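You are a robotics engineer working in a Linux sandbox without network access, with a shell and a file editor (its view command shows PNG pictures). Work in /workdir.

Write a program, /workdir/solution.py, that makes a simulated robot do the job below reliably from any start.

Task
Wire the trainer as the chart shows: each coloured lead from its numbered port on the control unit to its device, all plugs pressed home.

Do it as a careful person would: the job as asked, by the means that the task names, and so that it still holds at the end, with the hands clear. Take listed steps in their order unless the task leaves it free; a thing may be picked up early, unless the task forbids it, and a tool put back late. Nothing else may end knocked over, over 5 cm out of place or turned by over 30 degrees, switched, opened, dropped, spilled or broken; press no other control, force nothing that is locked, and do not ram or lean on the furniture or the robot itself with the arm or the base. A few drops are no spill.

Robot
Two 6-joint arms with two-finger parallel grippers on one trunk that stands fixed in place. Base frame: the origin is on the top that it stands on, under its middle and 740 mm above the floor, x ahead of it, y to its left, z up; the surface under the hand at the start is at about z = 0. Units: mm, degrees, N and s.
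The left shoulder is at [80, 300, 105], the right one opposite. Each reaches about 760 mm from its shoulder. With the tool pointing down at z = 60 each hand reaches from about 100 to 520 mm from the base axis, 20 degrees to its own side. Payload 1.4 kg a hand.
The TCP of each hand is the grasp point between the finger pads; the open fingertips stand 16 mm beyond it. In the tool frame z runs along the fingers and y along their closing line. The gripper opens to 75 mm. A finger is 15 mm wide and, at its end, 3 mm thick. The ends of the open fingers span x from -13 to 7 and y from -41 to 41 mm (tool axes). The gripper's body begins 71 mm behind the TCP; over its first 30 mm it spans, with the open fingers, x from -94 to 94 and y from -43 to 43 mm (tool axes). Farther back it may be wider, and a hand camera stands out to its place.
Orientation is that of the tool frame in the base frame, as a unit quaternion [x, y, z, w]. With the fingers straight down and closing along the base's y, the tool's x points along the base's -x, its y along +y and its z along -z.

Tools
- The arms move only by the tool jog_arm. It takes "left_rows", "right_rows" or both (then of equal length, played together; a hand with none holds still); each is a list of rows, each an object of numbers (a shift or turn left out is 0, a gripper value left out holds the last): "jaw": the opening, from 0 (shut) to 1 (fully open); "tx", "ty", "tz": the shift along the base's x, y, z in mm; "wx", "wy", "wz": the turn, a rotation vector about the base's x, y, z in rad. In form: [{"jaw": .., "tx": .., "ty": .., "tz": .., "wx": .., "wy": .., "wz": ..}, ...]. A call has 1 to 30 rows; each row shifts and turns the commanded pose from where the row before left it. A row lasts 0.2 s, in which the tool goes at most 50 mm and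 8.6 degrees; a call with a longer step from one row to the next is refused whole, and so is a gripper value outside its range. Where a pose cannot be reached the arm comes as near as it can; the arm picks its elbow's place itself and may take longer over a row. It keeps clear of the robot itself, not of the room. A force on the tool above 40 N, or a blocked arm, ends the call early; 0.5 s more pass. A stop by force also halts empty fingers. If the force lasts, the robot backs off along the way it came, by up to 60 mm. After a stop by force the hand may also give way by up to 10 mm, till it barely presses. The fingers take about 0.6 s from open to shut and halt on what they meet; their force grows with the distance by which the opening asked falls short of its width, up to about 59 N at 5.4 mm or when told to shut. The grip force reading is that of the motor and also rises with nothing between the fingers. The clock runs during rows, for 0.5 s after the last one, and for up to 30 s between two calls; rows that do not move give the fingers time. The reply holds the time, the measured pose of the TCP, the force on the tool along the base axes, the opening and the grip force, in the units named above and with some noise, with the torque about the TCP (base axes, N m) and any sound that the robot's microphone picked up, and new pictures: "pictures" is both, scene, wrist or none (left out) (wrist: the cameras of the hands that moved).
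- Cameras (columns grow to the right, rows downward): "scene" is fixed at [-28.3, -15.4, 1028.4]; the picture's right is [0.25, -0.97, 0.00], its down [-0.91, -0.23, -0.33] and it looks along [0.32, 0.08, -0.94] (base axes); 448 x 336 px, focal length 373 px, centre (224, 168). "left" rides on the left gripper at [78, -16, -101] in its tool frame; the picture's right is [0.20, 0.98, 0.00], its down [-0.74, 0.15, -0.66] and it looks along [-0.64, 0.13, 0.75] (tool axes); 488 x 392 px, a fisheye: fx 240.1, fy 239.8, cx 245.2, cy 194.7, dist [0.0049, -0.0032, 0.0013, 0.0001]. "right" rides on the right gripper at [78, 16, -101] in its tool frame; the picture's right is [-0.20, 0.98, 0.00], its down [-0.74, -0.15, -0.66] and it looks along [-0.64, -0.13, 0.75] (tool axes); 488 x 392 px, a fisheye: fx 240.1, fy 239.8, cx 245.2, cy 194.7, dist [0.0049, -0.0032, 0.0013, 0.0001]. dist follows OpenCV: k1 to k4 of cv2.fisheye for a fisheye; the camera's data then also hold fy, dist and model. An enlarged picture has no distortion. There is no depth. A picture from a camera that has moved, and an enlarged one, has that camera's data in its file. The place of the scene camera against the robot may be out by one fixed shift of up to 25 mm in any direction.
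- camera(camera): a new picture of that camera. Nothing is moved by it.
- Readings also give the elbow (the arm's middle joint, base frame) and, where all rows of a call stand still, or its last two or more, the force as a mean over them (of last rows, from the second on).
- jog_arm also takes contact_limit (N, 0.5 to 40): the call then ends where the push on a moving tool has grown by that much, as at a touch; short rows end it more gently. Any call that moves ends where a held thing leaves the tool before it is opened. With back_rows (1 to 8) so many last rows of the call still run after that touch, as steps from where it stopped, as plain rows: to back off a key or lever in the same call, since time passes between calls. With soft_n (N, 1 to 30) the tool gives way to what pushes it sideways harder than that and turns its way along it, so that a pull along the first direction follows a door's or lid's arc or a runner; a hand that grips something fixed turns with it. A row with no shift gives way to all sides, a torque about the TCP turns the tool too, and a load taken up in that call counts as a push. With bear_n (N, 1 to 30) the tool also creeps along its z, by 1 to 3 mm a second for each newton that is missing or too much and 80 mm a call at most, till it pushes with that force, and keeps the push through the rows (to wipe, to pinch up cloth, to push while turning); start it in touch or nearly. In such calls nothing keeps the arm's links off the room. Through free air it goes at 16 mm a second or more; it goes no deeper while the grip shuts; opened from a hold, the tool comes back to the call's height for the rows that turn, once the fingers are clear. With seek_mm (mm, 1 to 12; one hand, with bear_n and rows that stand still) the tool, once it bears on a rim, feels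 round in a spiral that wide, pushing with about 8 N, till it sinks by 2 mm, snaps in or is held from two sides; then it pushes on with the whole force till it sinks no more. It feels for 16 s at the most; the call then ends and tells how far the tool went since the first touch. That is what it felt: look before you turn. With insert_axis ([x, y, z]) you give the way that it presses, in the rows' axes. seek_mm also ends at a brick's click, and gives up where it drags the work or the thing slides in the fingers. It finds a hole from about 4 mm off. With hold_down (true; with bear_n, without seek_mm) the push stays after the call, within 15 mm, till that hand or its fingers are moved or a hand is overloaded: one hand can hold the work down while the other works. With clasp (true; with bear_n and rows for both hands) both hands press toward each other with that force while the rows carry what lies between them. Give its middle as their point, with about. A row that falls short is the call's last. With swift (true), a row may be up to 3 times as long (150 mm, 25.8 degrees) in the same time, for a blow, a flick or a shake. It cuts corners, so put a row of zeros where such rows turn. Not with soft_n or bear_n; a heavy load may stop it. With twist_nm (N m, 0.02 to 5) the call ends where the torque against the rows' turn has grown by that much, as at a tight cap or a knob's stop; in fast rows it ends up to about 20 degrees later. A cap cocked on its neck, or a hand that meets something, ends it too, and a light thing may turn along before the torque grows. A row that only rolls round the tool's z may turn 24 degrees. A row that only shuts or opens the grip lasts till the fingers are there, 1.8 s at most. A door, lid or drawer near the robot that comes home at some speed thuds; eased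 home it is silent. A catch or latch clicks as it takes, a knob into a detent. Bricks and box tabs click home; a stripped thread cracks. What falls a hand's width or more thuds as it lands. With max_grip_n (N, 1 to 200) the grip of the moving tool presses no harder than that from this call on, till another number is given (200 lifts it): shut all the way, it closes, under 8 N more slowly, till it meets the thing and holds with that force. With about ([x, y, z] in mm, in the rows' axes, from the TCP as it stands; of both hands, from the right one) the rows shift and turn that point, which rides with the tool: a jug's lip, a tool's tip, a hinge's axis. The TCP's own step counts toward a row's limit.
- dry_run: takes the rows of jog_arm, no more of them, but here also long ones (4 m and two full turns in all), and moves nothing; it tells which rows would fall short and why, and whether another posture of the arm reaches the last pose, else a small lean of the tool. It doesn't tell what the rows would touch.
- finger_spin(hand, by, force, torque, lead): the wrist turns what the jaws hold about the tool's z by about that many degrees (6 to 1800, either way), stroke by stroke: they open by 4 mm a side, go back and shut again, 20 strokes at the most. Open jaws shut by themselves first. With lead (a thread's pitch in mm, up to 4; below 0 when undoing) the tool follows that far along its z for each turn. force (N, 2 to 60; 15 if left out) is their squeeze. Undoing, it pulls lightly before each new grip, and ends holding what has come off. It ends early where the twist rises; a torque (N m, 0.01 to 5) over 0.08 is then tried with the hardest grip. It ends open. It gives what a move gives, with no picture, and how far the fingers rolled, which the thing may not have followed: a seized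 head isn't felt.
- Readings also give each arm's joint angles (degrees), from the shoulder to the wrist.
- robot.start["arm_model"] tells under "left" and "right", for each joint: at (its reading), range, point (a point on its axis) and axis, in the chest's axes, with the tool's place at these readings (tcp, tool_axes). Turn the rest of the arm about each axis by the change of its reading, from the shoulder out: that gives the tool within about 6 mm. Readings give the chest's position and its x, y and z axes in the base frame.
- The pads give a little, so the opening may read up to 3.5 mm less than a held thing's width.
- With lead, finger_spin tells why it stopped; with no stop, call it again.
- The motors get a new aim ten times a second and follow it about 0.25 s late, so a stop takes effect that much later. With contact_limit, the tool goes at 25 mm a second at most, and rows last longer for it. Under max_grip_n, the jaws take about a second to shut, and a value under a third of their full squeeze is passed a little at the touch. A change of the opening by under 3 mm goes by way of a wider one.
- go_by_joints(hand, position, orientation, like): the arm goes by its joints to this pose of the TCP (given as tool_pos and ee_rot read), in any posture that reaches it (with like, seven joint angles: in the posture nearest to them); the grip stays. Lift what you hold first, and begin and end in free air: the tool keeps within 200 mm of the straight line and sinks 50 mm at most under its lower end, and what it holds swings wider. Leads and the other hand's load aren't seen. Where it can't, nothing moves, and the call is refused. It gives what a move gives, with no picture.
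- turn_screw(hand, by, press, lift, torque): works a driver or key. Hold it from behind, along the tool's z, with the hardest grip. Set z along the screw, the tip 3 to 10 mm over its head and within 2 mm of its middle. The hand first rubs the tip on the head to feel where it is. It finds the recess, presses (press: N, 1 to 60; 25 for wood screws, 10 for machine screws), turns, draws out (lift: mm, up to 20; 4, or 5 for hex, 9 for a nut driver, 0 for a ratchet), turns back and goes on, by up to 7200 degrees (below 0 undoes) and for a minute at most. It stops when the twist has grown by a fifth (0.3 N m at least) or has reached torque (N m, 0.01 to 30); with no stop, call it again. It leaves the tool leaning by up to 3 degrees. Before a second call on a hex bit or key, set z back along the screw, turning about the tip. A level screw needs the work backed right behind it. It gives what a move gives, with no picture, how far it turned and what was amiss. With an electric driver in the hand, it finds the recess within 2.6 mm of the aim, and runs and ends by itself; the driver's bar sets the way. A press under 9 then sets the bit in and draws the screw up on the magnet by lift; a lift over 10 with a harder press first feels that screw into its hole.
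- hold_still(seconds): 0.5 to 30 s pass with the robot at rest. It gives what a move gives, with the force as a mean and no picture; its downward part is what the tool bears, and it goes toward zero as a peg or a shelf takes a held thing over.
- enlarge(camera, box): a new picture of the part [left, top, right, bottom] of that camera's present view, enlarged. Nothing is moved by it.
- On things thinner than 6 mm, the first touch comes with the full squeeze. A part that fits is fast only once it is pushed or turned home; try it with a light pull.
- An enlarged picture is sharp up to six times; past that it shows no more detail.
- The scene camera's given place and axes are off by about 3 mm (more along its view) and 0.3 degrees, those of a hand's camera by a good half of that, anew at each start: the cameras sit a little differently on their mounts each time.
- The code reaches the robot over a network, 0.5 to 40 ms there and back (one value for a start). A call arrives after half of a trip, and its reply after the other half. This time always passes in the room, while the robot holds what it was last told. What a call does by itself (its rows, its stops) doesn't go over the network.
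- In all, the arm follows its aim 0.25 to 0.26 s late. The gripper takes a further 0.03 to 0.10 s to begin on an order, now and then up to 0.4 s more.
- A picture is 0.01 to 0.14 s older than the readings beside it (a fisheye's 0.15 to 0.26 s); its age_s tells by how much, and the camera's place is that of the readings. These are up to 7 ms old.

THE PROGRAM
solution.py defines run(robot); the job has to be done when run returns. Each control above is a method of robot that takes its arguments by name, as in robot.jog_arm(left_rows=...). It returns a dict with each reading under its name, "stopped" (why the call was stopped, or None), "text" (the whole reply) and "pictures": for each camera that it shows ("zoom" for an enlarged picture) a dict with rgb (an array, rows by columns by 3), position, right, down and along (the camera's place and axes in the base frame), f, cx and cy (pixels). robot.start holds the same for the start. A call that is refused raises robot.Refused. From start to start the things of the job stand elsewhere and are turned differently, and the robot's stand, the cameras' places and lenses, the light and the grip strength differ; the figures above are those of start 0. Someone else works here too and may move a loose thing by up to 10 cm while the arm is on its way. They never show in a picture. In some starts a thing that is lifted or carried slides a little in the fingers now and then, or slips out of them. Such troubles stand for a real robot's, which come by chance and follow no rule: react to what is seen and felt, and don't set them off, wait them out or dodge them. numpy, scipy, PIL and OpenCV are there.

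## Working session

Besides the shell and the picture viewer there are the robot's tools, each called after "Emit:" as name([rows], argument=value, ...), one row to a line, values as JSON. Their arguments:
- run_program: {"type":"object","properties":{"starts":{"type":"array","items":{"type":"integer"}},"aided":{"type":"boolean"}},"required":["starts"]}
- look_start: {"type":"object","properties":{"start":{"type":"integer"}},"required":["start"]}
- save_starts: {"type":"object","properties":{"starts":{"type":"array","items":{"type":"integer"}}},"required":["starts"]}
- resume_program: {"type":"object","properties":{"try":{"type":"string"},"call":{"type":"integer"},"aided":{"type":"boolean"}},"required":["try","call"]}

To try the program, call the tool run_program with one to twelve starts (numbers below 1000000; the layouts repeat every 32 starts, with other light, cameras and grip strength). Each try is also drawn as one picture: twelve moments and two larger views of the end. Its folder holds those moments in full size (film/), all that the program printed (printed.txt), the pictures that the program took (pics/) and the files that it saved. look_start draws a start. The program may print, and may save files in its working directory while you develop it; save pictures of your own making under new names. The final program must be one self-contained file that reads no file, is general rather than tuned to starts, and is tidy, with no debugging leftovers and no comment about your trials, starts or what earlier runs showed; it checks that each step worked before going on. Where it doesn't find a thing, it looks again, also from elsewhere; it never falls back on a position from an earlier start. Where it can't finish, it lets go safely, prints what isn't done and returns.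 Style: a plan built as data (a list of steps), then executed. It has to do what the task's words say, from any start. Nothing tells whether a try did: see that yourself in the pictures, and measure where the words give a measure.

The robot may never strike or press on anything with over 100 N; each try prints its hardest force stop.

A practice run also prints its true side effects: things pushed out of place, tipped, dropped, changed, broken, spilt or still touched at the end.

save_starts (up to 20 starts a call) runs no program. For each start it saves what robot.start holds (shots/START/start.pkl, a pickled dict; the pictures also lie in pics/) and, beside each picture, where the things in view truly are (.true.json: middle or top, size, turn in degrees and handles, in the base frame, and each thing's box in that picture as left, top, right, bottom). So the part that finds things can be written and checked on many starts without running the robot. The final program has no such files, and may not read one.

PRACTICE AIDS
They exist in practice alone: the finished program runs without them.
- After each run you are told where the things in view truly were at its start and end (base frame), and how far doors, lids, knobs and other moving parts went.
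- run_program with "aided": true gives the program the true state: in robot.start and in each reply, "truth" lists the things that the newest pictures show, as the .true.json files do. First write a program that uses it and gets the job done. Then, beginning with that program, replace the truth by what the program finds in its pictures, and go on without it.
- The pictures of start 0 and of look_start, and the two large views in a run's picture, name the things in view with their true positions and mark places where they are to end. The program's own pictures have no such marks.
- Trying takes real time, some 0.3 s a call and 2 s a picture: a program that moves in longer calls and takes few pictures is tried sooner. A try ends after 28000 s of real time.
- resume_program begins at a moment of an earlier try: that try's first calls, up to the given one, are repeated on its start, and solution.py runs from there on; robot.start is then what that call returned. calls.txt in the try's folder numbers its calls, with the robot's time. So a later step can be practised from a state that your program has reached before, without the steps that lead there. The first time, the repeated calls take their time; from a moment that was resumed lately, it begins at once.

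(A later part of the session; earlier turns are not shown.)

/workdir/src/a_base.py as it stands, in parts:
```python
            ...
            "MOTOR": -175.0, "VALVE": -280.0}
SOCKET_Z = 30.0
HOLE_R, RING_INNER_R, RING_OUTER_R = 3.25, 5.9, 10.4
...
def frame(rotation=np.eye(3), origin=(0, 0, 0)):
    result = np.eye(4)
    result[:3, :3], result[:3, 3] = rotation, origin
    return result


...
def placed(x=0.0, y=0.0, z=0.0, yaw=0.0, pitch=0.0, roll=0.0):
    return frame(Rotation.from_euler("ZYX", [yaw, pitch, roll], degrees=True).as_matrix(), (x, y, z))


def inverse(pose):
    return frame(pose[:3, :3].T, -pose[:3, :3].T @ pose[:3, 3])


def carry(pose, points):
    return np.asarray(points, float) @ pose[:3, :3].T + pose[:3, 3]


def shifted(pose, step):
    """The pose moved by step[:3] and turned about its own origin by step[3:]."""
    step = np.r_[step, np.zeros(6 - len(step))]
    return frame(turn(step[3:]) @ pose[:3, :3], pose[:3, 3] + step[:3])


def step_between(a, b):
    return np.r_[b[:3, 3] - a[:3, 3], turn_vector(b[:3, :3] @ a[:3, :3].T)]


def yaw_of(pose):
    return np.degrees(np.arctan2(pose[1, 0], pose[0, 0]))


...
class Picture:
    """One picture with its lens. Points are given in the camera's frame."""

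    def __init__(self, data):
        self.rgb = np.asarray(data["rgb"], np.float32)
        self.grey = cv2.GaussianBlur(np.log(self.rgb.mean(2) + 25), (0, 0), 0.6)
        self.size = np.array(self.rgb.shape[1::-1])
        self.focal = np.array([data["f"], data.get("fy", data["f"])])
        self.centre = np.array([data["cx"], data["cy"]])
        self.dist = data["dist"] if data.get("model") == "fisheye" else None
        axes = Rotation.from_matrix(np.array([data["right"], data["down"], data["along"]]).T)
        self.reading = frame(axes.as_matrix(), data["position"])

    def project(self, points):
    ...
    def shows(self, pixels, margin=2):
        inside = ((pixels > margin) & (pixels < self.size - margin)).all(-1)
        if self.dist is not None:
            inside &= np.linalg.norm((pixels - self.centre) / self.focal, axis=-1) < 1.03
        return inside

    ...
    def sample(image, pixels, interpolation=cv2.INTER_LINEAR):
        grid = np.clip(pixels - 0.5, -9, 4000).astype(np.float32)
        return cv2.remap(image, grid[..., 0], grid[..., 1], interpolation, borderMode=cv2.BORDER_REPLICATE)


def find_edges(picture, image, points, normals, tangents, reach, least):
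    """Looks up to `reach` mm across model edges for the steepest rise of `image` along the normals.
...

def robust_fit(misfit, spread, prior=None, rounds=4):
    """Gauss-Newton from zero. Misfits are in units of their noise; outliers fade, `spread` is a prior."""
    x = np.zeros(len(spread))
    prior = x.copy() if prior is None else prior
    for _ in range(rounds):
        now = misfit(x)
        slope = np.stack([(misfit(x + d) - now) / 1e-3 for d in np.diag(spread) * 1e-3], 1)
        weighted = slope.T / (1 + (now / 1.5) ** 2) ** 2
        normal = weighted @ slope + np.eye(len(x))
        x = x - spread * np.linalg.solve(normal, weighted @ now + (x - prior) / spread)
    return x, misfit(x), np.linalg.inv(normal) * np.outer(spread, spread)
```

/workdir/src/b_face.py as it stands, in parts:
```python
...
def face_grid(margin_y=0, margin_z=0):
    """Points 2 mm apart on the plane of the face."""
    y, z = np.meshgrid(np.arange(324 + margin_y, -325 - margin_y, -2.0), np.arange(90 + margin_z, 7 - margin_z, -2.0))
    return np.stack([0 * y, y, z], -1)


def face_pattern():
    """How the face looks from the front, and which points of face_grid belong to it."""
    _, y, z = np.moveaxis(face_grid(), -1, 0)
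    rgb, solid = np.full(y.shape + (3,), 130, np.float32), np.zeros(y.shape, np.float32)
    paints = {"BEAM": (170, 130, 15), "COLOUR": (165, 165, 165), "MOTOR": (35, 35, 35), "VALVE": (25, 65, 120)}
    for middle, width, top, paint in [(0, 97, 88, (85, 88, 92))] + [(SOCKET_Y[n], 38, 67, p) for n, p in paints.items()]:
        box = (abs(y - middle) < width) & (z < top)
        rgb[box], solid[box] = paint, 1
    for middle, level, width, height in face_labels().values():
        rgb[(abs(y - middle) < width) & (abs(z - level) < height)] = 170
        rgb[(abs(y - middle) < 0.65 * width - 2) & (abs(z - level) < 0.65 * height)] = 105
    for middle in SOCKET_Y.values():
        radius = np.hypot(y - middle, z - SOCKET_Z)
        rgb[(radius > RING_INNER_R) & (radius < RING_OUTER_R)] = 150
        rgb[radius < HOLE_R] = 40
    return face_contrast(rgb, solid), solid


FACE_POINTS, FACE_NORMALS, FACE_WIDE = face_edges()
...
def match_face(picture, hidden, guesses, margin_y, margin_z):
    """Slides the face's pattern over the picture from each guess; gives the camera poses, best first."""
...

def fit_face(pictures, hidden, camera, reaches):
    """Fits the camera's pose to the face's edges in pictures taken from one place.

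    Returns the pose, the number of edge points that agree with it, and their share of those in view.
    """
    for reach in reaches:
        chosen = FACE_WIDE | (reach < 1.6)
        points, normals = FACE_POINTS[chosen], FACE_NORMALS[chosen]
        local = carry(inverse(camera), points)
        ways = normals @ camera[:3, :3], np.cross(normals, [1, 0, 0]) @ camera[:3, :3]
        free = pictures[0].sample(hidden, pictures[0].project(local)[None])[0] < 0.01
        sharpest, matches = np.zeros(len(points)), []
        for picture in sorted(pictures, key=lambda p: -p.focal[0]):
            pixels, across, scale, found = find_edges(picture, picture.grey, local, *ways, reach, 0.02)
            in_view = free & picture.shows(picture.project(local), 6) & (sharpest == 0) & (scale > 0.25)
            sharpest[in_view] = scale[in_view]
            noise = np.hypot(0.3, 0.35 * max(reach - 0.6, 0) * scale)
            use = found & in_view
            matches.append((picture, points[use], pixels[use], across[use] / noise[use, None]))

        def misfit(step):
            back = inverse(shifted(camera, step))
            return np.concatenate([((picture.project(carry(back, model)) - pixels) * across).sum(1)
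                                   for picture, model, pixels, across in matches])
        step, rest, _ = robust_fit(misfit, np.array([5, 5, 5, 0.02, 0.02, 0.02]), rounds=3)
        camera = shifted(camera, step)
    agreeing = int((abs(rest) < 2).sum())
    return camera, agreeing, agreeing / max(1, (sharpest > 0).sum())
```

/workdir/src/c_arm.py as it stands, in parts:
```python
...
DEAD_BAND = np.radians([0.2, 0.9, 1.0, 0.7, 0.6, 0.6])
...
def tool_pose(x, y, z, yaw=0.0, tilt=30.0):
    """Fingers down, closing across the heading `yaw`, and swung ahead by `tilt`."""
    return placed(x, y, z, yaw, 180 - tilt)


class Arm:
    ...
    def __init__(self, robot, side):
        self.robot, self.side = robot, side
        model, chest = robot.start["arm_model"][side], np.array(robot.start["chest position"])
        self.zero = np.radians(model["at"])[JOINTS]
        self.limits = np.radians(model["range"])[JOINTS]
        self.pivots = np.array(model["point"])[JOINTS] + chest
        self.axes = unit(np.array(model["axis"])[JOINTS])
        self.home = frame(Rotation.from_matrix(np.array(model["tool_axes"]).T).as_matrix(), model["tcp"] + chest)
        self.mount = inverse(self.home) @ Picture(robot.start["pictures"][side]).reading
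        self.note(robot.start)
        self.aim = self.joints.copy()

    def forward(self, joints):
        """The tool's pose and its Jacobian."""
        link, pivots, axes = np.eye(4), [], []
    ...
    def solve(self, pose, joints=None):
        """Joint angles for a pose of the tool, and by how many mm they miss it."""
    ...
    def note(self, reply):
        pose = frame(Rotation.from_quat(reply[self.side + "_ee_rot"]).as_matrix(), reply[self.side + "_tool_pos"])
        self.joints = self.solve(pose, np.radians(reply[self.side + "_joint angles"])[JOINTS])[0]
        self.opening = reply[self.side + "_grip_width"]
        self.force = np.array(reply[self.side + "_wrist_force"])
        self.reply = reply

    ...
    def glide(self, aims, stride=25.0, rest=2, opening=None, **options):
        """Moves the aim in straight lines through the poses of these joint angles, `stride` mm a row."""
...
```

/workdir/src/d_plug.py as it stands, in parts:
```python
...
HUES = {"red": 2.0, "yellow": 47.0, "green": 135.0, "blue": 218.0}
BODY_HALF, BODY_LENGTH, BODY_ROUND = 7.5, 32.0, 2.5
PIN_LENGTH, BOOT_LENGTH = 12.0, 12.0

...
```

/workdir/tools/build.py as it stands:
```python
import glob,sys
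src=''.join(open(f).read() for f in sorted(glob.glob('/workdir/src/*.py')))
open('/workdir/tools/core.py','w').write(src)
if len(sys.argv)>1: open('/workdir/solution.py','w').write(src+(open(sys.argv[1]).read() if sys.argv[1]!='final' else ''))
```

View /workdir/view/a.png

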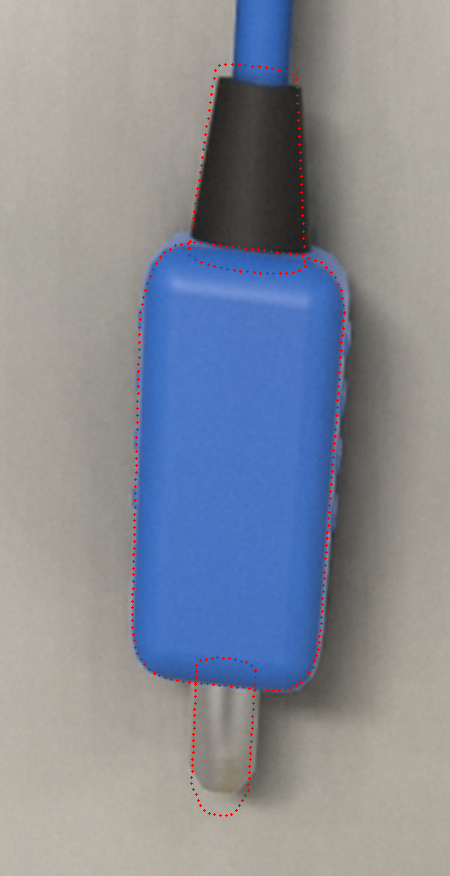

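```bash
cd /workdir
python3 - <<'EOF'
s=open('src/a_base.py').read()
s=s.replace("SOCKET_Z = 30.0","SOCKET_Z = 34.0")
s=s.replace('''    def __init__(self, data):
        self.rgb = np.asarray(data["rgb"], np.float32)
        self.grey = cv2.GaussianBlur(np.log(self.rgb.mean(2) + 25), (0, 0), 0.6)
''','''    def __init__(self, data, balance=None):
        rgb = np.asarray(data["rgb"], np.float32)
        if balance is None:
            lit = rgb[(rgb.min(2) > 50) & (rgb.max(2) < 245)]
            balance = 1 / np.median(lit / lit.mean(1, keepdims=True), axis=0) if len(lit) else np.ones(3, np.float32)
        self.balance, self.rgb = balance, rgb * balance
        self.grey = cv2.GaussianBlur(self.rgb.mean(2), (0, 0), 0.6)
''')
a=s.index("def robust_fit")
s=s[:a]+'''def robust_fit(misfit, covariance, start=None, worth=1.0, rounds=4):
    """Gauss-Newton with a prior round zero. Misfits are in units of their noise, and outliers fade.

    Returns the best step, the misfits that are left, and the step's covariance.
    """
    root = np.linalg.cholesky(covariance)
    x = np.zeros(len(root)) if start is None else np.linalg.solve(root, start)
    for _ in range(rounds):
        now = misfit(root @ x)
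        slope = np.stack([(misfit(root @ (x + d)) - now) / 1e-3 for d in np.eye(len(x)) * 1e-3], 1)
        weighted = worth * slope.T / (1 + (now / 2) ** 2) ** 2
        normal = weighted @ slope + np.eye(len(x))
        x = x - np.linalg.solve(normal, weighted @ now + x)
    return root @ x, misfit(root @ x), root @ np.linalg.inv(normal) @ root.T
'''
open('src/a_base.py','w').write(s)
s=open('src/b_face.py').read()
s=s.replace("np.arange(90 + margin_z, 7 - margin_z, -2.0)","np.arange(94 + margin_z, 11 - margin_z, -2.0)").replace("(0, 97, 88,","(0, 99, 92,").replace("38, 67, p)","39, 71, p)")
a=s.index("def fit_face")
s=s[:a]+'''def fit_face(pictures, hidden, expected, covariance, camera, reaches):
    """Fits the camera's pose, from `camera` on, to the face's edges in pictures taken from one place.

    Returns the pose, its covariance, how many edge points agree with it, and their share of those in view.
    """
    for reach in reaches:
        chosen = FACE_WIDE | (reach < 1.6)
        points, normals = FACE_POINTS[chosen], FACE_NORMALS[chosen]
        local = carry(inverse(camera), points)
        ways = normals @ camera[:3, :3], np.cross(normals, [1, 0, 0]) @ camera[:3, :3]
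        unseen = pictures[0].sample(hidden, pictures[0].project(local)[None])[0] < 0.01
        matches, in_view = [], 0
        for picture in sorted(pictures, key=lambda p: -p.focal[0]):
            pixels, across, scale, found = find_edges(picture, picture.grey, local, *ways, reach, 1.5)
            shown = unseen & picture.shows(picture.project(local), 6) & (scale > 0.25)
            unseen, in_view, use = unseen & ~shown, in_view + shown.sum(), shown & found
            noise = np.hypot(0.3, 0.35 * max(reach - 0.6, 0) * scale)
            matches.append((picture, points[use], pixels[use], across[use] / noise[use, None]))

        def misfit(step):
            back = inverse(shifted(expected, step))
            return np.concatenate([((picture.project(carry(back, model)) - pixels) * across).sum(1)
                                   for picture, model, pixels, across in matches])
        step, rest, left = robust_fit(misfit, covariance, step_between(expected, camera), 0.3, 3)
        camera = shifted(expected, step)
    agreeing = int((abs(rest) < 2).sum())
    return camera, left, agreeing, agreeing / max(1, in_view)
'''
open('src/b_face.py','w').write(s)
s=open('src/d_plug.py').read()
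s=s.replace("7.5, 32.0, 2.5","7.5, 30.0, 3.0").replace("PIN_LENGTH, BOOT_LENGTH = 12.0, 12.0","PIN_LENGTH, BOOT_LENGTH = 10.0, 11.0")
open('src/d_plug.py','w').write(s)
s=open('src/c_arm.py').read()
s=s.replace('''        self.aim = self.joints.copy()

    def forward''','''        self.aim = self.joints.copy()
        self.lead = np.array([-DEAD_BAND, DEAD_BAND])

    def forward''')
s+='''
    def steer(self, joints, stride=25.0, **options):
        """One move to these joint angles. The aim leads each joint by what its friction was last seen to take."""
        wanted, before, each = joints - self.joints, self.joints, np.arange(6)
        way = (wanted > 0).astype(int)
        driven = abs(wanted) > np.radians([0.02, 0.03, 0.03, 0.06, 0.06, 0.2])
        done = self.glide([np.where(driven, joints + self.lead[way, each], self.aim)], stride, 4, **options)
        lag, stuck = self.aim - self.joints, (self.joints - before) * np.sign(wanted) < np.radians(0.05)
        lag += stuck * np.sign(wanted) * 0.1 * DEAD_BAND
        if done:
            self.lead[way[driven], each[driven]] = np.clip(lag, -3 * DEAD_BAND, 3 * DEAD_BAND)[driven]
        return done
'''
open('src/c_arm.py','w').write(s)
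EOF
cat > src/e_hand.py <<'EOF'


# ---------------------------------------------------------------- the hands

FINGER_SECTIONS = [((7, -11), 5, 19), ((10, -28), 9, -14), ((10, -48), 28, -54), ((10, -48), 28, -75)]


class Hand(Arm):
    """An arm that keeps track of where its tool truly is in the trainer frame.

    A Kalman filter holds the trainer's pose in the base frame, each joint's offset and its sag under load.
    """

    def __init__(self, robot, side):
        super().__init__(robot, side)
        self.lens = Picture(robot.start["pictures"][side])
        self.trainer = None
        self.errors = np.zeros(18)
        self.doubt = np.diag(np.r_[[20.0] * 3, np.radians([0.7, 0.7, 3] + [2] * 6 + [1.5] * 6)] ** 2)
        self.seen_at = self.joints

    def offsets(self, joints, errors):
        pose, slope = self.forward(joints)
        weight = carry(pose, [-40, 0, -130]) - pose[:3, 3]
        load = (slope[2] + np.cross(slope[3:].T, weight)[:, 2]) / [400, 400, 300, 100, 100, 100]
        return errors[6:12] + errors[12:] * load

    def tool(self, joints=None, errors=None):
        joints, errors = self.joints if joints is None else joints, self.errors if errors is None else errors
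        return inverse(shifted(self.trainer, errors[:6])) @ self.forward(joints + self.offsets(joints, errors))[0]

    def joints_for(self, tool):
        """The joint readings at which the tool truly has this pose, and by how many mm they miss it."""
        joints, miss = self.solve(shifted(self.trainer, self.errors[:6]) @ tool, self.joints)
        return joints - self.offsets(joints - self.offsets(joints, self.errors), self.errors), miss

    def hidden(self):
        """Where the gripper hides the view of its camera."""
        parts = [[(x, side * (self.opening / 2 + y), z) for xs, thick, z in FINGER_SECTIONS[k:k + 2]
                  for x in xs for y in (-2, thick)] for side in (-1, 1) for k in range(3)]
        parts.append(list(itertools.product((8, -90), (-48, 48), (-60, -130))))
        mask = np.zeros(self.lens.grey.shape, np.float32)
        for corners in map(np.array, parts):
            pixels = self.lens.project(carry(inverse(self.mount), (corners[:, None] + corners).reshape(-1, 3) / 2))
            cv2.fillConvexPoly(mask, cv2.convexHull(pixels.astype(np.int32)), 1)
        return mask

    def enlarge(self, middle, half, balance):
        left, top = np.clip(np.round(middle - half), 0, self.lens.size - 2 * half).astype(int).tolist()
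        reply = self.robot.enlarge(camera=self.side, box=[left, top, left + 2 * half, top + 2 * half])
        return Picture(reply["pictures"]["zoom"], balance)

    def shoot(self):
        self.note(self.robot.jog_arm(**{self.side + "_rows": [{"tx": 0.0}]}, pictures="wrist"))
        return Picture(self.reply["pictures"][self.side])

    def find_trainer(self):
        whole = self.shoot()
        hidden = self.hidden()
        guesses = [placed(0, 0, SOCKET_Z, roll=roll) @ inverse(placed(x, 0, SOCKET_Z, yaw)) @ whole.reading
                   for x in range(380, 580, 20) for yaw in range(-12, 13, 4) for roll in (-4.5, -1.5, 1.5, 4.5)]
        loose = np.diag(np.r_[[20.0] * 3, np.radians([4] * 3)] ** 2)
        fits = [fit_face([whole], hidden, camera, loose, camera, (5, 4, 3, 2, 1.2, 0.7))
                for camera in match_face(whole, hidden, guesses, 200, 50)[:5]]
        camera, _, agreeing, share = max(fits, key=lambda fit: fit[2])
        if agreeing < 120 or share < 0.5:
            return False
        trainer = whole.reading @ inverse(camera)
        self.trainer = placed(trainer[0, 3], trainer[1, 3], 0, yaw_of(trainer))
        return self.look(start=camera)

    def look(self, details=(), start=None):
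        """Takes pictures, enlarged at the `details` (point, half width in pixels), and corrects the filter by them."""
        whole = self.shoot()
        hidden, expected = self.hidden(), self.tool() @ self.mount
        back = inverse(expected if start is None else start)
        pixels = whole.project(carry(back, FACE_POINTS))
        pixels = pixels[whole.shows(pixels) & (whole.sample(hidden, pixels[None])[0] == 0)]
        pixels = pixels[abs(pixels[:, 0] - whole.centre[0]) < 200]
        self.details = [self.enlarge(whole.project(carry(back, point)), half, whole.balance) for point, half in details]
        self.pictures = [whole]
        for _ in range(2):
            if len(pixels) > 15:
                near = abs(pixels[:, None] - pixels).max(2) < 66
                group = near[near.sum(1).argmax()]
                self.pictures.append(self.enlarge((pixels[group].min(0) + pixels[group].max(0)) / 2, 70, whole.balance))
                pixels = pixels[~group]
        self.pictures += self.details

        moved = np.minimum(abs(self.joints - self.seen_at), 0.3)
        self.doubt[6:12, 6:12] += np.diag(np.radians(0.05) ** 2 + np.radians(0.4) ** 2 * moved / 0.3)
        self.seen_at = self.joints
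        slope = np.stack([step_between(expected, self.tool(errors=self.errors + d) @ self.mount) / 1e-4
                          for d in np.eye(len(self.errors)) * 1e-4], 1)
        covariance = slope @ self.doubt @ slope.T
        fit = fit_face(self.pictures, hidden, expected, covariance, expected if start is None else start,
                       (4, 3, 2, 1.2, 0.7, 0.6))
        if fit[3] < 0.55:
            guesses = [shifted(expected, [x, 0, 0, roll, 0, yaw]) for x in (-10, 0, 10)
                       for roll in (-0.03, 0, 0.03) for yaw in (-0.03, 0, 0.03)]
            fit = max([fit] + [fit_face(self.pictures, hidden, expected, covariance, camera, (4, 3, 2, 1.2, 0.7, 0.6))
                               for camera in match_face(whole, hidden, guesses, 30, 24)[:2]], key=lambda f: f[2])
        camera, left, agreeing, share = fit
        self.debug = (self.side, self.joints, camera, left, agreeing, share, step_between(self.tool(), camera @ inverse(self.mount)))
        if agreeing < 20 or share < 0.5:
            return False
        gain = self.doubt @ slope.T @ np.linalg.inv(covariance)
        for _ in range(2):
            self.errors = self.errors + gain @ step_between(self.tool() @ self.mount, camera)
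        self.doubt -= gain @ (covariance - left) @ gain.T
        return True

    def go(self, *tools, stride=25.0, **options):
        """Moves through these poses of the tool, ending within a few mm of the last."""
        aims = [self.joints_for(tool)[0] for tool in tools]
        if len(aims) > 1 and not self.glide(aims[:-1], stride, 0, **options):
            return False
        return self.steer(aims[-1], stride, **options)

    def settle(self, tool, within=0.5, tries=6):
        """Brings the tool to this pose in spite of the joints' friction."""
        for _ in range(tries):
            miss = step_between(self.tool(), tool)
            if np.linalg.norm(miss[:3]) < within and np.linalg.norm(miss[3:]) < np.radians(1 + within):
                return True
            self.steer(self.joints_for(tool)[0], 12.0)
        return False
EOF
cat > tools/rec.py <<'EOF'

import pickle, time
np.set_printoptions(precision=1,suppress=True,linewidth=200)
DEG=np.array([1,1,1,57.3,57.3,57.3])
class Rec:
    def __init__(s,r): s.r=r; s.start=r.start; s.Refused=r.Refused; s.log=[('start',{},r.start)]
    def __getattr__(s,n):
        def f(**kw):
            r=getattr(s.r,n)(**kw); s.log.append((n,kw,r)); return r
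        return f
    def save(s): pickle.dump(s.log,open('log.pkl','wb'))
EOF
cat tools/rec.py > tools/x.py; cat >> tools/x.py <<'EOF'
def run(robot):
    robot=Rec(robot); D=[]
    H={h:Hand(robot,h) for h in('left','right')}
    rng=np.random.default_rng(1)
    for h,sg in(('left',1),('right',-1)):
        a=H[h]; a.glide([a.solve(tool_pose(270,150*sg,220,0,20))[0]],rest=4,opening=40)
        print(a.find_trainer(),a.trainer[:3,3],yaw_of(a.trainer)); D.append(a.debug)
        n=0
        while n<16:
            T=tool_pose(rng.uniform(-170,-40),sg*rng.uniform(-30,330)-a.trainer[1,3],rng.uniform(42,90),rng.uniform(-35,35)*(n%2),30)
            if a.joints_for(T)[1]>.1: continue
            n+=1; a.go(T); e=[np.linalg.norm(step_between(a.tool(),T)[:3])]
            for k in range(4):
                a.settle(T,.2,1); e.append(np.linalg.norm(step_between(a.tool(),T)[:3]))
            ok=a.look(); D.append(a.debug); print(h[0],T[:3,3],np.array(e),ok,a.debug[4],round(a.debug[5],2),a.debug[6]*DEG,np.degrees(a.lead).ravel())
        print(a.errors[:3],np.degrees(a.errors[3:]))
        a.glide([a.solve(tool_pose(300,330*sg,150))[0]])
    pickle.dump((robot.start,D),open('dq.pkl','wb'))
EOF
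python3 tools/build.py tools/x.py
```

```text
(no output)
```

Emit:
run_program(starts=[0,5,9])

```text
start 0: the program ran to its end; ended at 355 s after 263 calls; force stops 0; side effects: none; picture: runs/007_start0/film.png
truly, at the start (base frame, mm): red patch lead middle [268.0, 76.0, 5.0]; red plug middle [379.0, 145.0, 8.0], turned -76.0 degrees; red plug middle [385.0, 65.0, 8.0], turned -76.0 degrees; yellow patch lead middle [293.0, -268.0, 3.0]; yellow plug middle [386.0, -184.0, 8.0], turned -67.0 degrees; yellow plug middle [417.0, -258.0, 8.0], turned -66.0 degrees; blue patch lead middle [253.0, 217.0, 3.0]; blue plug middle [365.0, 271.0, 8.0], turned -83.0 degrees; blue plug middle [376.0, 192.0, 8.0], turned -83.0 degrees; green patch lead middle [265.0, -31.0, 4.0]; green plug middle [384.0, -62.0, 8.0], turned -123.0 degrees; green plug middle [343.0, -131.0, 8.0], turned -126.0 degrees; yellow block middle [405.0, -465.0, 13.0], turned -69.0 degrees; red block middle [305.0, -475.0, 13.0], turned -99.0 degrees; upper arm link middle [392.0, -627.0, 162.0], turned to 0.0 degrees (shut 0.0, open 90.0); arm turret middle [392.0, -627.0, 61.0], turned to -0.0 degrees (shut -30.0, open 90.0)
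truly, at the end (base frame, mm): red patch lead middle [268.0, 76.0, 5.0]; red plug middle [379.0, 145.0, 8.0], turned -76.0 degrees; red plug middle [385.0, 65.0, 8.0], turned -76.0 degrees; yellow patch lead middle [293.0, -268.0, 3.0]; yellow plug middle [386.0, -184.0, 8.0], turned -67.0 degrees; yellow plug middle [417.0, -258.0, 8.0], turned -66.0 degrees; blue patch lead middle [253.0, 217.0, 3.0]; blue plug middle [365.0, 271.0, 8.0], turned -83.0 degrees; blue plug middle [376.0, 192.0, 8.0], turned -83.0 degrees; green patch lead middle [265.0, -31.0, 4.0]; green plug middle [384.0, -62.0, 8.0], turned -123.0 degrees; green plug middle [343.0, -131.0, 8.0], turned -126.0 degrees; red block middle [305.0, -475.0, 13.0], turned -99.0 degrees; yellow block middle [405.0, -465.0, 13.0], turned -69.0 degrees; upper arm link middle [392.0, -627.0, 162.0], turned to 0.0 degrees (shut 0.0, open 90.0); arm turret middle [392.0, -627.0, 61.0], turned to -0.0 degrees (shut -30.0, open 90.0)
truly, parts that move: upper arm link turns from 0 (shut) to 90 (open) degrees: 0 at the start, 0 to 0 on the way, 0 at the end; arm turret turns from -30 (shut) to 90 (open) degrees: -0 at the start, -0 to -0 on the way, -0 at the end
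3.  -0.3 -0.1 -0.1] [-0.3 -0.9 -1.1  0.  -0.5 -0.6  0.1  0.9  0.5  0.7  0.7  0.6]
r [ -65.3 -373.2   49.2] [3.5 0.9 1.  1.4 0.1] True 146 0.93 [-0.5  2.8 -1.3  0.4  0.   0.1] [-0.  -0.6 -1.  -1.2 -0.2 -0.6  0.2  0.9  0.7  0.5  0.4  0.6]
r [ -53.7 -178.5   70.3] [2.6 1.4 1.8 2.8 2.9] True 377 0.9 [ 0.1 -0.1  0.8 -0.2 -0.   0.1] [-0.1 -0.7 -1.7 -0.6 -0.3 -0.6 -0.1  1.4  0.2  0.7  0.4  0.7]
r [ -82.5 -357.2   81.7] [3.1 2.  1.8 1.7 2.1] True 455 0.95 [ 0.2 -1.2 -0.4 -0.  -0.2 -0.3] [ 0.1 -0.3 -1.5 -0.6 -0.5 -0.3  0.2  0.9  0.5  0.3  0.3  0.5]
r [ -84.2 -114.7   78.9] [4.5 1.9 1.3 6.9 1.4] True 389 0.95 [-2.8  1.5 -1.7 -0.2  0.3  0.4] [-0.4 -0.6 -1.9 -0.4 -0.5 -0.4 -0.1  1.5 -0.3  1.1  0.7  0.4]
r [-61.9 -48.9  81.6] [2.7 1.4 1.1 2.6 2. ] True 431 0.91 [ 1.6 -1.7 -1.  -0.1 -0.  -0.4] [-0.3 -0.6 -1.6 -0.2 -0.6 -0.9  0.2  1.9 -0.2  0.8  0.8  0.7]
r [-121.2 -140.3   75.2] [4.2 4.  1.2 1.6 1.6] True 452 0.96 [ 0.4  0.5  2.5  0.1 -0.2  0.3] [-0.4 -0.5 -1.4 -0.7 -0.6 -0.8 -0.2  1.3  0.3  0.4  0.8  0.5]
r [-118.5  -28.4   54.6] [2.  1.2 0.7 1.3 1. ] True 341 0.95 [-1.   0.5 -2.1 -0.1  0.2  0. ] [-0.2 -0.8 -1.5 -0.7 -0.3 -0.7  0.2  1.3  0.4  0.8  0.5  0.4]
r [-156.2 -254.3   60.3] [5.3 4.1 3.  1.9 0.9] True 418 0.95 [ 0.3 -0.2  0.5  0.1 -0.3 -0. ] [-0.1 -0.2 -1.  -1.3 -0.4 -0.6  0.1  1.1  0.7 -0.   0.5  0.5]
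r [ -85.  -181.6   83.6] [6.1 2.1 0.7 2.9 1.8] True 462 0.94 [ 0.6 -0.9  0.5 -0.   0.  -0.2] [-0.1 -0.1 -1.5  0.  -0.4 -0.6  0.2  1.2  0.3  0.4  0.5  0.5]
r [ -64.7 -149.4   68.1] [3.3 1.2 2.4 0.5 0.7] True 452 0.93 [-0.4  1.  -0.4 -0.1 -0.   0.3] [ 0.  -0.1 -1.1 -0.1 -0.4 -0.6  0.1  1.3  0.2  0.4  0.7  0.6]
r [ -40.5 -113.9   54.3] [2.7 0.6 0.7 0.7 2.5] True 225 0.85 [ 0.2 -1.1  0.5  0.2  0.1 -0.2] [ 0.2 -0.  -1.4 -0.2 -0.4 -0.6  0.3  1.5  0.   0.6  0.6  0.8]
r [-136.5 -301.    75.5] [7.1 3.2 0.8 0.8 2. ] True 304 0.95 [ 0.4 -0.5  0.  -0.1  0.  -0.3] [-0.  -0.  -1.2 -0.9 -0.2 -0.3  0.4  1.1  0.7  0.2  0.6  0.7]
r [-121.1 -177.9   73.9] [2.1 3.2 0.4 0.6 0.4] True 412 0.97 [-1.2  1.3  0.1 -0.1  0.1  0.3] [ 0.1 -0.8 -1.  -0.9 -0.2 -0.3  0.1  1.   0.8  0.2  0.6  0.7]
r [ -93.8 -328.6   76.9] [1.2 2.5 1.  1.6 1.6] True 273 0.93 [ 0.1  0.1  0.3  0.2 -0.1  0. ] [-0.4 -0.6 -1.  -1.  -0.2 -0.6  0.   0.8  0.7  0.5  0.2  0.7]
r [-111.7 -158.7   47.3] [1.1 0.9 0.4 0.9 0.5] True 249 0.96 [ 0.6 -1.2 -0.8 -0.2  0.1 -0.2] [-0.4 -0.6 -1.2 -0.6 -0.2 -0.6  0.3  0.9  0.5  0.6  0.7  0.6]
[ -9.1 -21.2  -5.9] [-0.1  0.7  1.6 -0.5 -0.2  1.1  1.   2.  -2.6  0.  -0.3 -0.1 -0.3 -0.6  0. ]

start 5: the program ran to its end; ended at 351 s after 257 calls; force stops 0; side effects: none; picture: runs/007_start5/film.png
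truly, at the start (base frame, mm): red patch lead middle [268.0, 11.0, 3.0]; red plug middle [392.0, 27.0, 8.0], turned -100.0 degrees; red plug middle [376.0, -51.0, 8.0], turned -103.0 degrees; yellow patch lead middle [274.0, -290.0, 4.0]; yellow plug middle [388.0, -334.0, 8.0], turned -127.0 degrees; yellow plug middle [338.0, -397.0, 8.0], turned -131.0 degrees; blue patch lead middle [225.0, 94.0, 4.0]; blue plug middle [347.0, 153.0, 8.0], turned -73.0 degrees; blue plug middle [336.0, 68.0, 8.0], turned -76.0 degrees; green patch lead middle [306.0, -223.0, 4.0]; green plug middle [404.0, -149.0, 8.0], turned -71.0 degrees; green plug middle [433.0, -224.0, 8.0], turned -73.0 degrees; wiring chart middle [680.0, -82.0, 188.0], turned -88.0 degrees; yellow block middle [455.0, -615.0, 13.0], turned -69.0 degrees; red block middle [355.0, -625.0, 13.0], turned -99.0 degrees
truly, at the end (base frame, mm): red patch lead middle [268.0, 11.0, 3.0]; red plug middle [392.0, 27.0, 8.0], turned -100.0 degrees; red plug middle [376.0, -51.0, 8.0], turned -103.0 degrees; yellow patch lead middle [274.0, -290.0, 4.0]; yellow plug middle [388.0, -334.0, 8.0], turned -127.0 degrees; yellow plug middle [338.0, -397.0, 8.0], turned -131.0 degrees; blue patch lead middle [225.0, 94.0, 4.0]; blue plug middle [347.0, 153.0, 8.0], turned -73.0 degrees; blue plug middle [336.0, 68.0, 8.0], turned -76.0 degrees; green patch lead middle [306.0, -223.0, 4.0]; green plug middle [404.0, -149.0, 8.0], turned -71.0 degrees; green plug middle [433.0, -224.0, 8.0], turned -73.0 degrees; red block middle [355.0, -625.0, 13.0], turned -99.0 degrees; yellow block middle [455.0, -615.0, 13.0], turned -69.0 degrees; wiring chart middle [680.0, -82.0, 188.0], turned -88.0 degrees
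e 336 0.9 [-2.2  5.  -0.6  0.4  0.2  0.3] [-0.2 -0.9 -0.8 -0.9 -0.5 -0.6  0.2  0.7 -0.3  0.6  0.9  0.7]
r [ -65.3 -221.4   49.2] [8.  4.  1.8 0.3 0.3] True 255 0.88 [ 2.8 -0.2  2.1  0.8 -0.1 -0.3] [ 0.1 -0.5 -1.2 -1.  -0.9 -0.5  0.3  1.4  0.6  0.9  0.6  0.4]
r [-53.7 -26.7  70.3] [5.1 3.2 2.5 1.3 1.2] True 389 0.9 [-1.   1.9 -0.7 -0.1  0.1  0.5] [-0.6 -1.4 -0.9 -0.9 -0.7 -0.6 -0.3  1.   0.6  0.7  0.5 -0. ]
r [ -82.5 -205.4   81.7] [3.7 2.8 2.2 1.6 1. ] True 484 0.88 [ 0.5  0.   0.  -0.1 -0.  -0.5] [-0.1 -0.9 -1.  -0.6 -0.7 -0.4  0.4  1.2  0.7  0.2  0.5  0.2]
r [-84.2  37.1  78.9] [5.5 4.3 2.1 1.5 0.7] True 370 0.9 [-0.8 -1.2 -0.8 -0.4  0.2  0.3] [-0.4 -0.8 -1.  -0.9 -0.7 -0.5 -0.1  1.   0.1  0.3  0.9  0.2]
r [-61.9 102.9  81.6] [3.7 1.5 1.6 3.2 2.4] True 351 0.87 [-0.9 -1.1 -0.7 -0.2 -0.   0. ] [-0.2 -0.7 -1.5 -0.3 -0.5 -0.5  0.3  1.3 -0.2  0.7  0.8  0.2]
r [-121.2   11.5   75.2] [4.  0.7 0.8 3.1 2.3] True 374 0.93 [ 1.2  1.2  1.3  0.2 -0.3  0.1] [-0.3 -0.8 -1.2 -0.6 -0.5 -0.7  0.   1.1  0.3  0.5  0.7  0.2]
r [-118.5  123.4   54.6] [1.5 1.3 0.8 1.7 1.4] True 335 0.89 [ 1.5 -2.4 -1.2 -0.2  0.1 -0.4] [-0.3 -1.1 -1.3 -0.7 -0.5 -0.7  0.2  1.5  0.2  0.6  0.8  0.2]
r [-156.2 -102.4   60.3] [5.8 2.7 2.4 1.2 1. ] True 266 0.95 [ 0.2  1.5  2.   0.3 -0.1  0.3] [-0.1 -0.5 -1.3 -0.8 -0.4 -0.5  0.   1.2  0.3  0.4  0.6 -0.1]
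r [-85.  -29.7  83.6] [1.8 1.1 1.7 1.7 1.3] True 390 0.9 [ 0.5  0.6 -0.6  0.1 -0.   0. ] [-0.3 -0.7 -1.3 -0.8 -0.3 -0.7  0.1  1.3  0.4  1.1  0.7 -0.1]
r [-64.7   2.5  68.1] [2.8 2.7 3.6 1.2 1.2] True 346 0.85 [ 0.1 -1.5 -0.1 -0.3 -0.  -0.1] [-0.1 -1.  -1.4 -0.6 -0.4 -0.9 -0.   1.5  0.3  0.6  0.6  0.3]
r [-40.5  38.   54.3] [1.5 1.1 3.3 0.9 3.3] True 278 0.81 [-1.2 -0.6 -0.3  0.   0.2  0.2] [-0.2 -1.2 -1.1 -0.3 -0.9 -0.6  0.   1.6  0.1  0.5  1.1  0.2]
r [-136.5 -149.2   75.5] [6.5 3.9 1.7 0.8 0.3] True 441 0.91 [ 1.6  0.4  1.6  0.2 -0.2 -0.3] [-0.6 -0.1 -1.2 -0.9 -0.5 -0.6  0.1  0.9  0.2  0.4  1.1  0.4]
r [-121.1  -26.    73.9] [0.9 1.9 3.4 2.5 1.1] True 387 0.9 [-0.1 -0.3 -0.3 -0.1  0.1  0.2] [-0.3 -0.4 -1.1 -0.9 -0.4 -0.7 -0.2  1.   0.1  0.5  1.   0.4]
r [ -93.8 -176.8   76.9] [1.  1.  1.6 0.9 0.8] True 431 0.9 [ 0.2  2.1  0.   0.3 -0.1 -0. ] [-0.6 -0.2 -1.2 -1.1 -0.4 -0.8 -0.3  1.4 -0.1  0.3  0.6  0.1]
r [-111.7   -6.9   47.3] [1.6 0.6 1.7 2.9 1.8] True 248 0.88 [ 0.4 -3.4  0.5 -0.4 -0.1 -0.1] [-0.6 -0.8 -1.4 -0.7 -0.8 -0.8  0.   1.1  0.5  0.6  0.7  0.1]
[-2.8 -0.  -0.2] [ 0.3  0.8 -1.6  0.4  0.   0.9  0.6 -0.3  2.3  0.  -0.2  0.8 -0.3  0.4 -0. ]

start 9: the program ran to its end; ended at 349 s after 264 calls; force stops 0; side effects: none; picture: runs/007_start9/film.png
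truly, at the start (base frame, mm): red patch lead middle [249.0, 110.0, 3.0]; red plug middle [361.0, 165.0, 8.0], turned -82.0 degrees; red plug middle [372.0, 85.0, 8.0], turned -82.0 degrees; yellow patch lead middle [152.0, 4.0, 3.0]; yellow plug middle [276.0, -1.0, 8.0], turned -111.0 degrees; yellow plug middle [247.0, -75.0, 8.0], turned -111.0 degrees; blue patch lead middle [209.0, 376.0, 3.0]; blue plug middle [333.0, 363.0, 8.0], turned -115.0 degrees; blue plug middle [300.0, 290.0, 8.0], turned -115.0 degrees; green patch lead middle [270.0, -44.0, 9.0]; green plug middle [383.0, -1.0, 8.0], turned -87.0 degrees; green plug middle [388.0, -80.0, 8.0], turned -86.0 degrees; yellow block middle [405.0, -415.0, 13.0], turned -69.0 degrees; red block middle [305.0, -425.0, 13.0], turned -99.0 degrees; wiring chart middle [628.0, 129.0, 188.0], turned -91.0 degrees; upper arm link middle [392.0, -577.0, 162.0], turned to 0.0 degrees (shut 0.0, open 90.0)
truly, at the end (base frame, mm): red patch lead middle [249.0, 110.0, 3.0]; red plug middle [361.0, 165.0, 8.0], turned -82.0 degrees; red plug middle [372.0, 85.0, 8.0], turned -82.0 degrees; yellow patch lead middle [152.0, 4.0, 3.0]; yellow plug middle [276.0, -1.0, 8.0], turned -111.0 degrees; yellow plug middle [247.0, -75.0, 8.0], turned -111.0 degrees; blue patch lead middle [209.0, 376.0, 3.0]; blue plug middle [333.0, 363.0, 8.0], turned -115.0 degrees; blue plug middle [300.0, 290.0, 8.0], turned -115.0 degrees; green patch lead middle [270.0, -44.0, 9.0]; green plug middle [383.0, -1.0, 8.0], turned -87.0 degrees; green plug middle [388.0, -80.0, 8.0], turned -86.0 degrees; red block middle [305.0, -425.0, 13.0], turned -99.0 degrees; yellow block middle [405.0, -415.0, 13.0], turned -69.0 degrees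; upper arm link middle [392.0, -577.0, 162.0], turned to 0.0 degrees (shut 0.0, open 90.0); arm turret middle [392.0, -577.0, 61.0], turned to -0.0 degrees (shut -30.0, open 90.0)
truly, parts that move: upper arm link turns from 0 (shut) to 90 (open) degrees: 0 at the start, 0 to 0 on the way, 0 at the end; arm turret turns from -30 (shut) to 90 (open) degrees: -0 at the start, -0 to -0 on the way, -0 at the end
-5.  -2.5 -3.6 -0.2  0.3  0.2] [-0.1 -0.9 -0.9 -0.6 -0.7 -0.4  0.1  0.7  0.7  0.4  0.6  0.6]
r [ -65.3 -407.    49.2] [2.1 1.4 0.5 0.9 0.5] True 106 0.73 [3.  0.7 0.9 0.6 0.  0.1] [ 0.  -0.5 -1.1 -0.6 -0.5 -0.5  0.1  0.9  0.1  0.5  0.6  0.6]
r [ -53.7 -212.3   70.3] [0.9 0.5 2.1 1.5 1.8] True 256 0.75 [ 0.1 -1.  -0.  -0.  -0.  -0.2] [ 0.  -1.  -0.8 -0.7 -0.5 -0.6  0.3  0.9  0.5  0.3  0.6  0.5]
r [ -82.5 -391.    81.7] [1.4 3.4 0.8 2.  1.2] True 381 0.75 [ 0.6 -1.7  0.6 -0.  -0.2 -0.1] [-0.5 -0.5 -1.3 -0.5 -0.6 -0.8  0.1  0.8  0.2  0.5  0.5  0.5]
r [ -84.2 -148.5   78.9] [3.6 1.8 2.  3.6 2.1] True 405 0.82 [-2.4  2.3 -0.8 -0.1  0.2  0.5] [-0.3 -0.8 -0.8 -0.6 -0.6 -0.8  0.1  0.7  0.7  0.5  0.6  0.6]
r [-61.9 -82.7  81.6] [2.4 2.  0.3 0.9 1.4] True 339 0.83 [ 1.1  0.7 -1.   0.1 -0.3 -0.2] [-0.1 -0.7 -0.8 -0.7 -0.7 -0.7  0.1  1.2  0.7  0.1  0.7  0.4]
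r [-121.2 -174.1   75.2] [2.5 2.  1.1 2.5 1.6] True 369 0.79 [-0.3 -1.3  0.7  0.   0.1 -0. ] [-0.3 -1.  -0.9 -0.4 -0.8 -0.6  0.2  1.2  0.3  0.4  0.7  0.7]
r [-118.5  -62.2   54.6] [1.5 0.8 1.  1.5 1.4] True 259 0.78 [-0.2  0.3 -0.3 -0.   0.1  0.1] [-0.1 -1.6 -1.1 -0.4 -0.6 -1.   0.   1.3  0.3  0.6  0.7  0.6]
r [-156.2 -288.1   60.3] [7.3 5.2 2.3 1.3 1.1] True 298 0.76 [ 0.4 -0.7  0.3  0.1 -0.2  0. ] [-0.5 -0.6 -1.  -1.1 -0.5 -0.8  0.3  0.5  1.1  0.6  0.9  0.9]
r [ -85.  -215.4   83.6] [3.9 1.2 2.9 2.3 3.3] True 346 0.8 [-0.5  1.1 -0.  -0.1 -0.  -0. ] [-0.2 -1.  -0.4 -1.1 -0.6 -0.8  0.1  0.9  0.8  0.7  0.6  0.4]
r [ -64.7 -183.2   68.1] [4.2 3.  1.4 1.2 1.5] True 361 0.81 [-0.3 -0.  -0.2  0.   0.1 -0. ] [-0.1 -1.1 -0.8 -0.7 -0.3 -0.7 -0.2  1.   0.8  0.4  0.6  0.3]
r [ -40.5 -147.7   54.3] [3.2 0.8 1.7 0.3 2.3] True 186 0.8 [ 1.  -0.  -0.2 -0.  -0.1 -0.1] [-0.1 -1.  -0.9  0.1 -0.3 -0.7  0.3  1.1 -0.3  0.2  0.6  0.5]
r [-136.5 -334.9   75.5] [9.  2.2 2.2 0.7 0.4] True 195 0.75 [-0.7 -0.4 -0.2  0.   0.1 -0. ] [-0.3 -0.5 -0.9 -0.6 -0.5 -0.9  0.3  0.5  0.6  0.2  0.6  0.5]
r [-121.1 -211.7   73.9] [1.6 0.7 1.8 1.1 1. ] True 297 0.83 [-0.5  0.7 -0.2 -0.   0.   0.2] [-0.  -0.5 -0.7 -0.7 -0.4 -0.7  0.2  0.8  0.6  0.4  0.8  0.7]
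r [ -93.8 -362.4   76.9] [2.1 2.3 0.8 0.7 0.8] True 122 0.69 [ 0.9 -1.1  0.1  0.1 -0.  -0.1] [-0.4 -0.3 -1.2 -0.7 -0.5 -0.7  0.1  0.8  0.3  0.5  0.5  0.7]
r [-111.7 -192.5   47.3] [2.  1.4 1.9 1.1 3.5] True 187 0.8 [-1.3  0.5  0.1  0.  -0.2 -0.1] [-0.1 -0.5 -1.  -0.2 -0.6 -0.8  0.1  0.8  0.3  0.3  0.6  0.7]
[16.4  6.1 -4.6] [-0.   1.  -0.9  0.4 -0.1 -0.3 -1.4  0.5  1.3  0.  -0.8 -0.2 -0.3 -0.1 -0. ]
```

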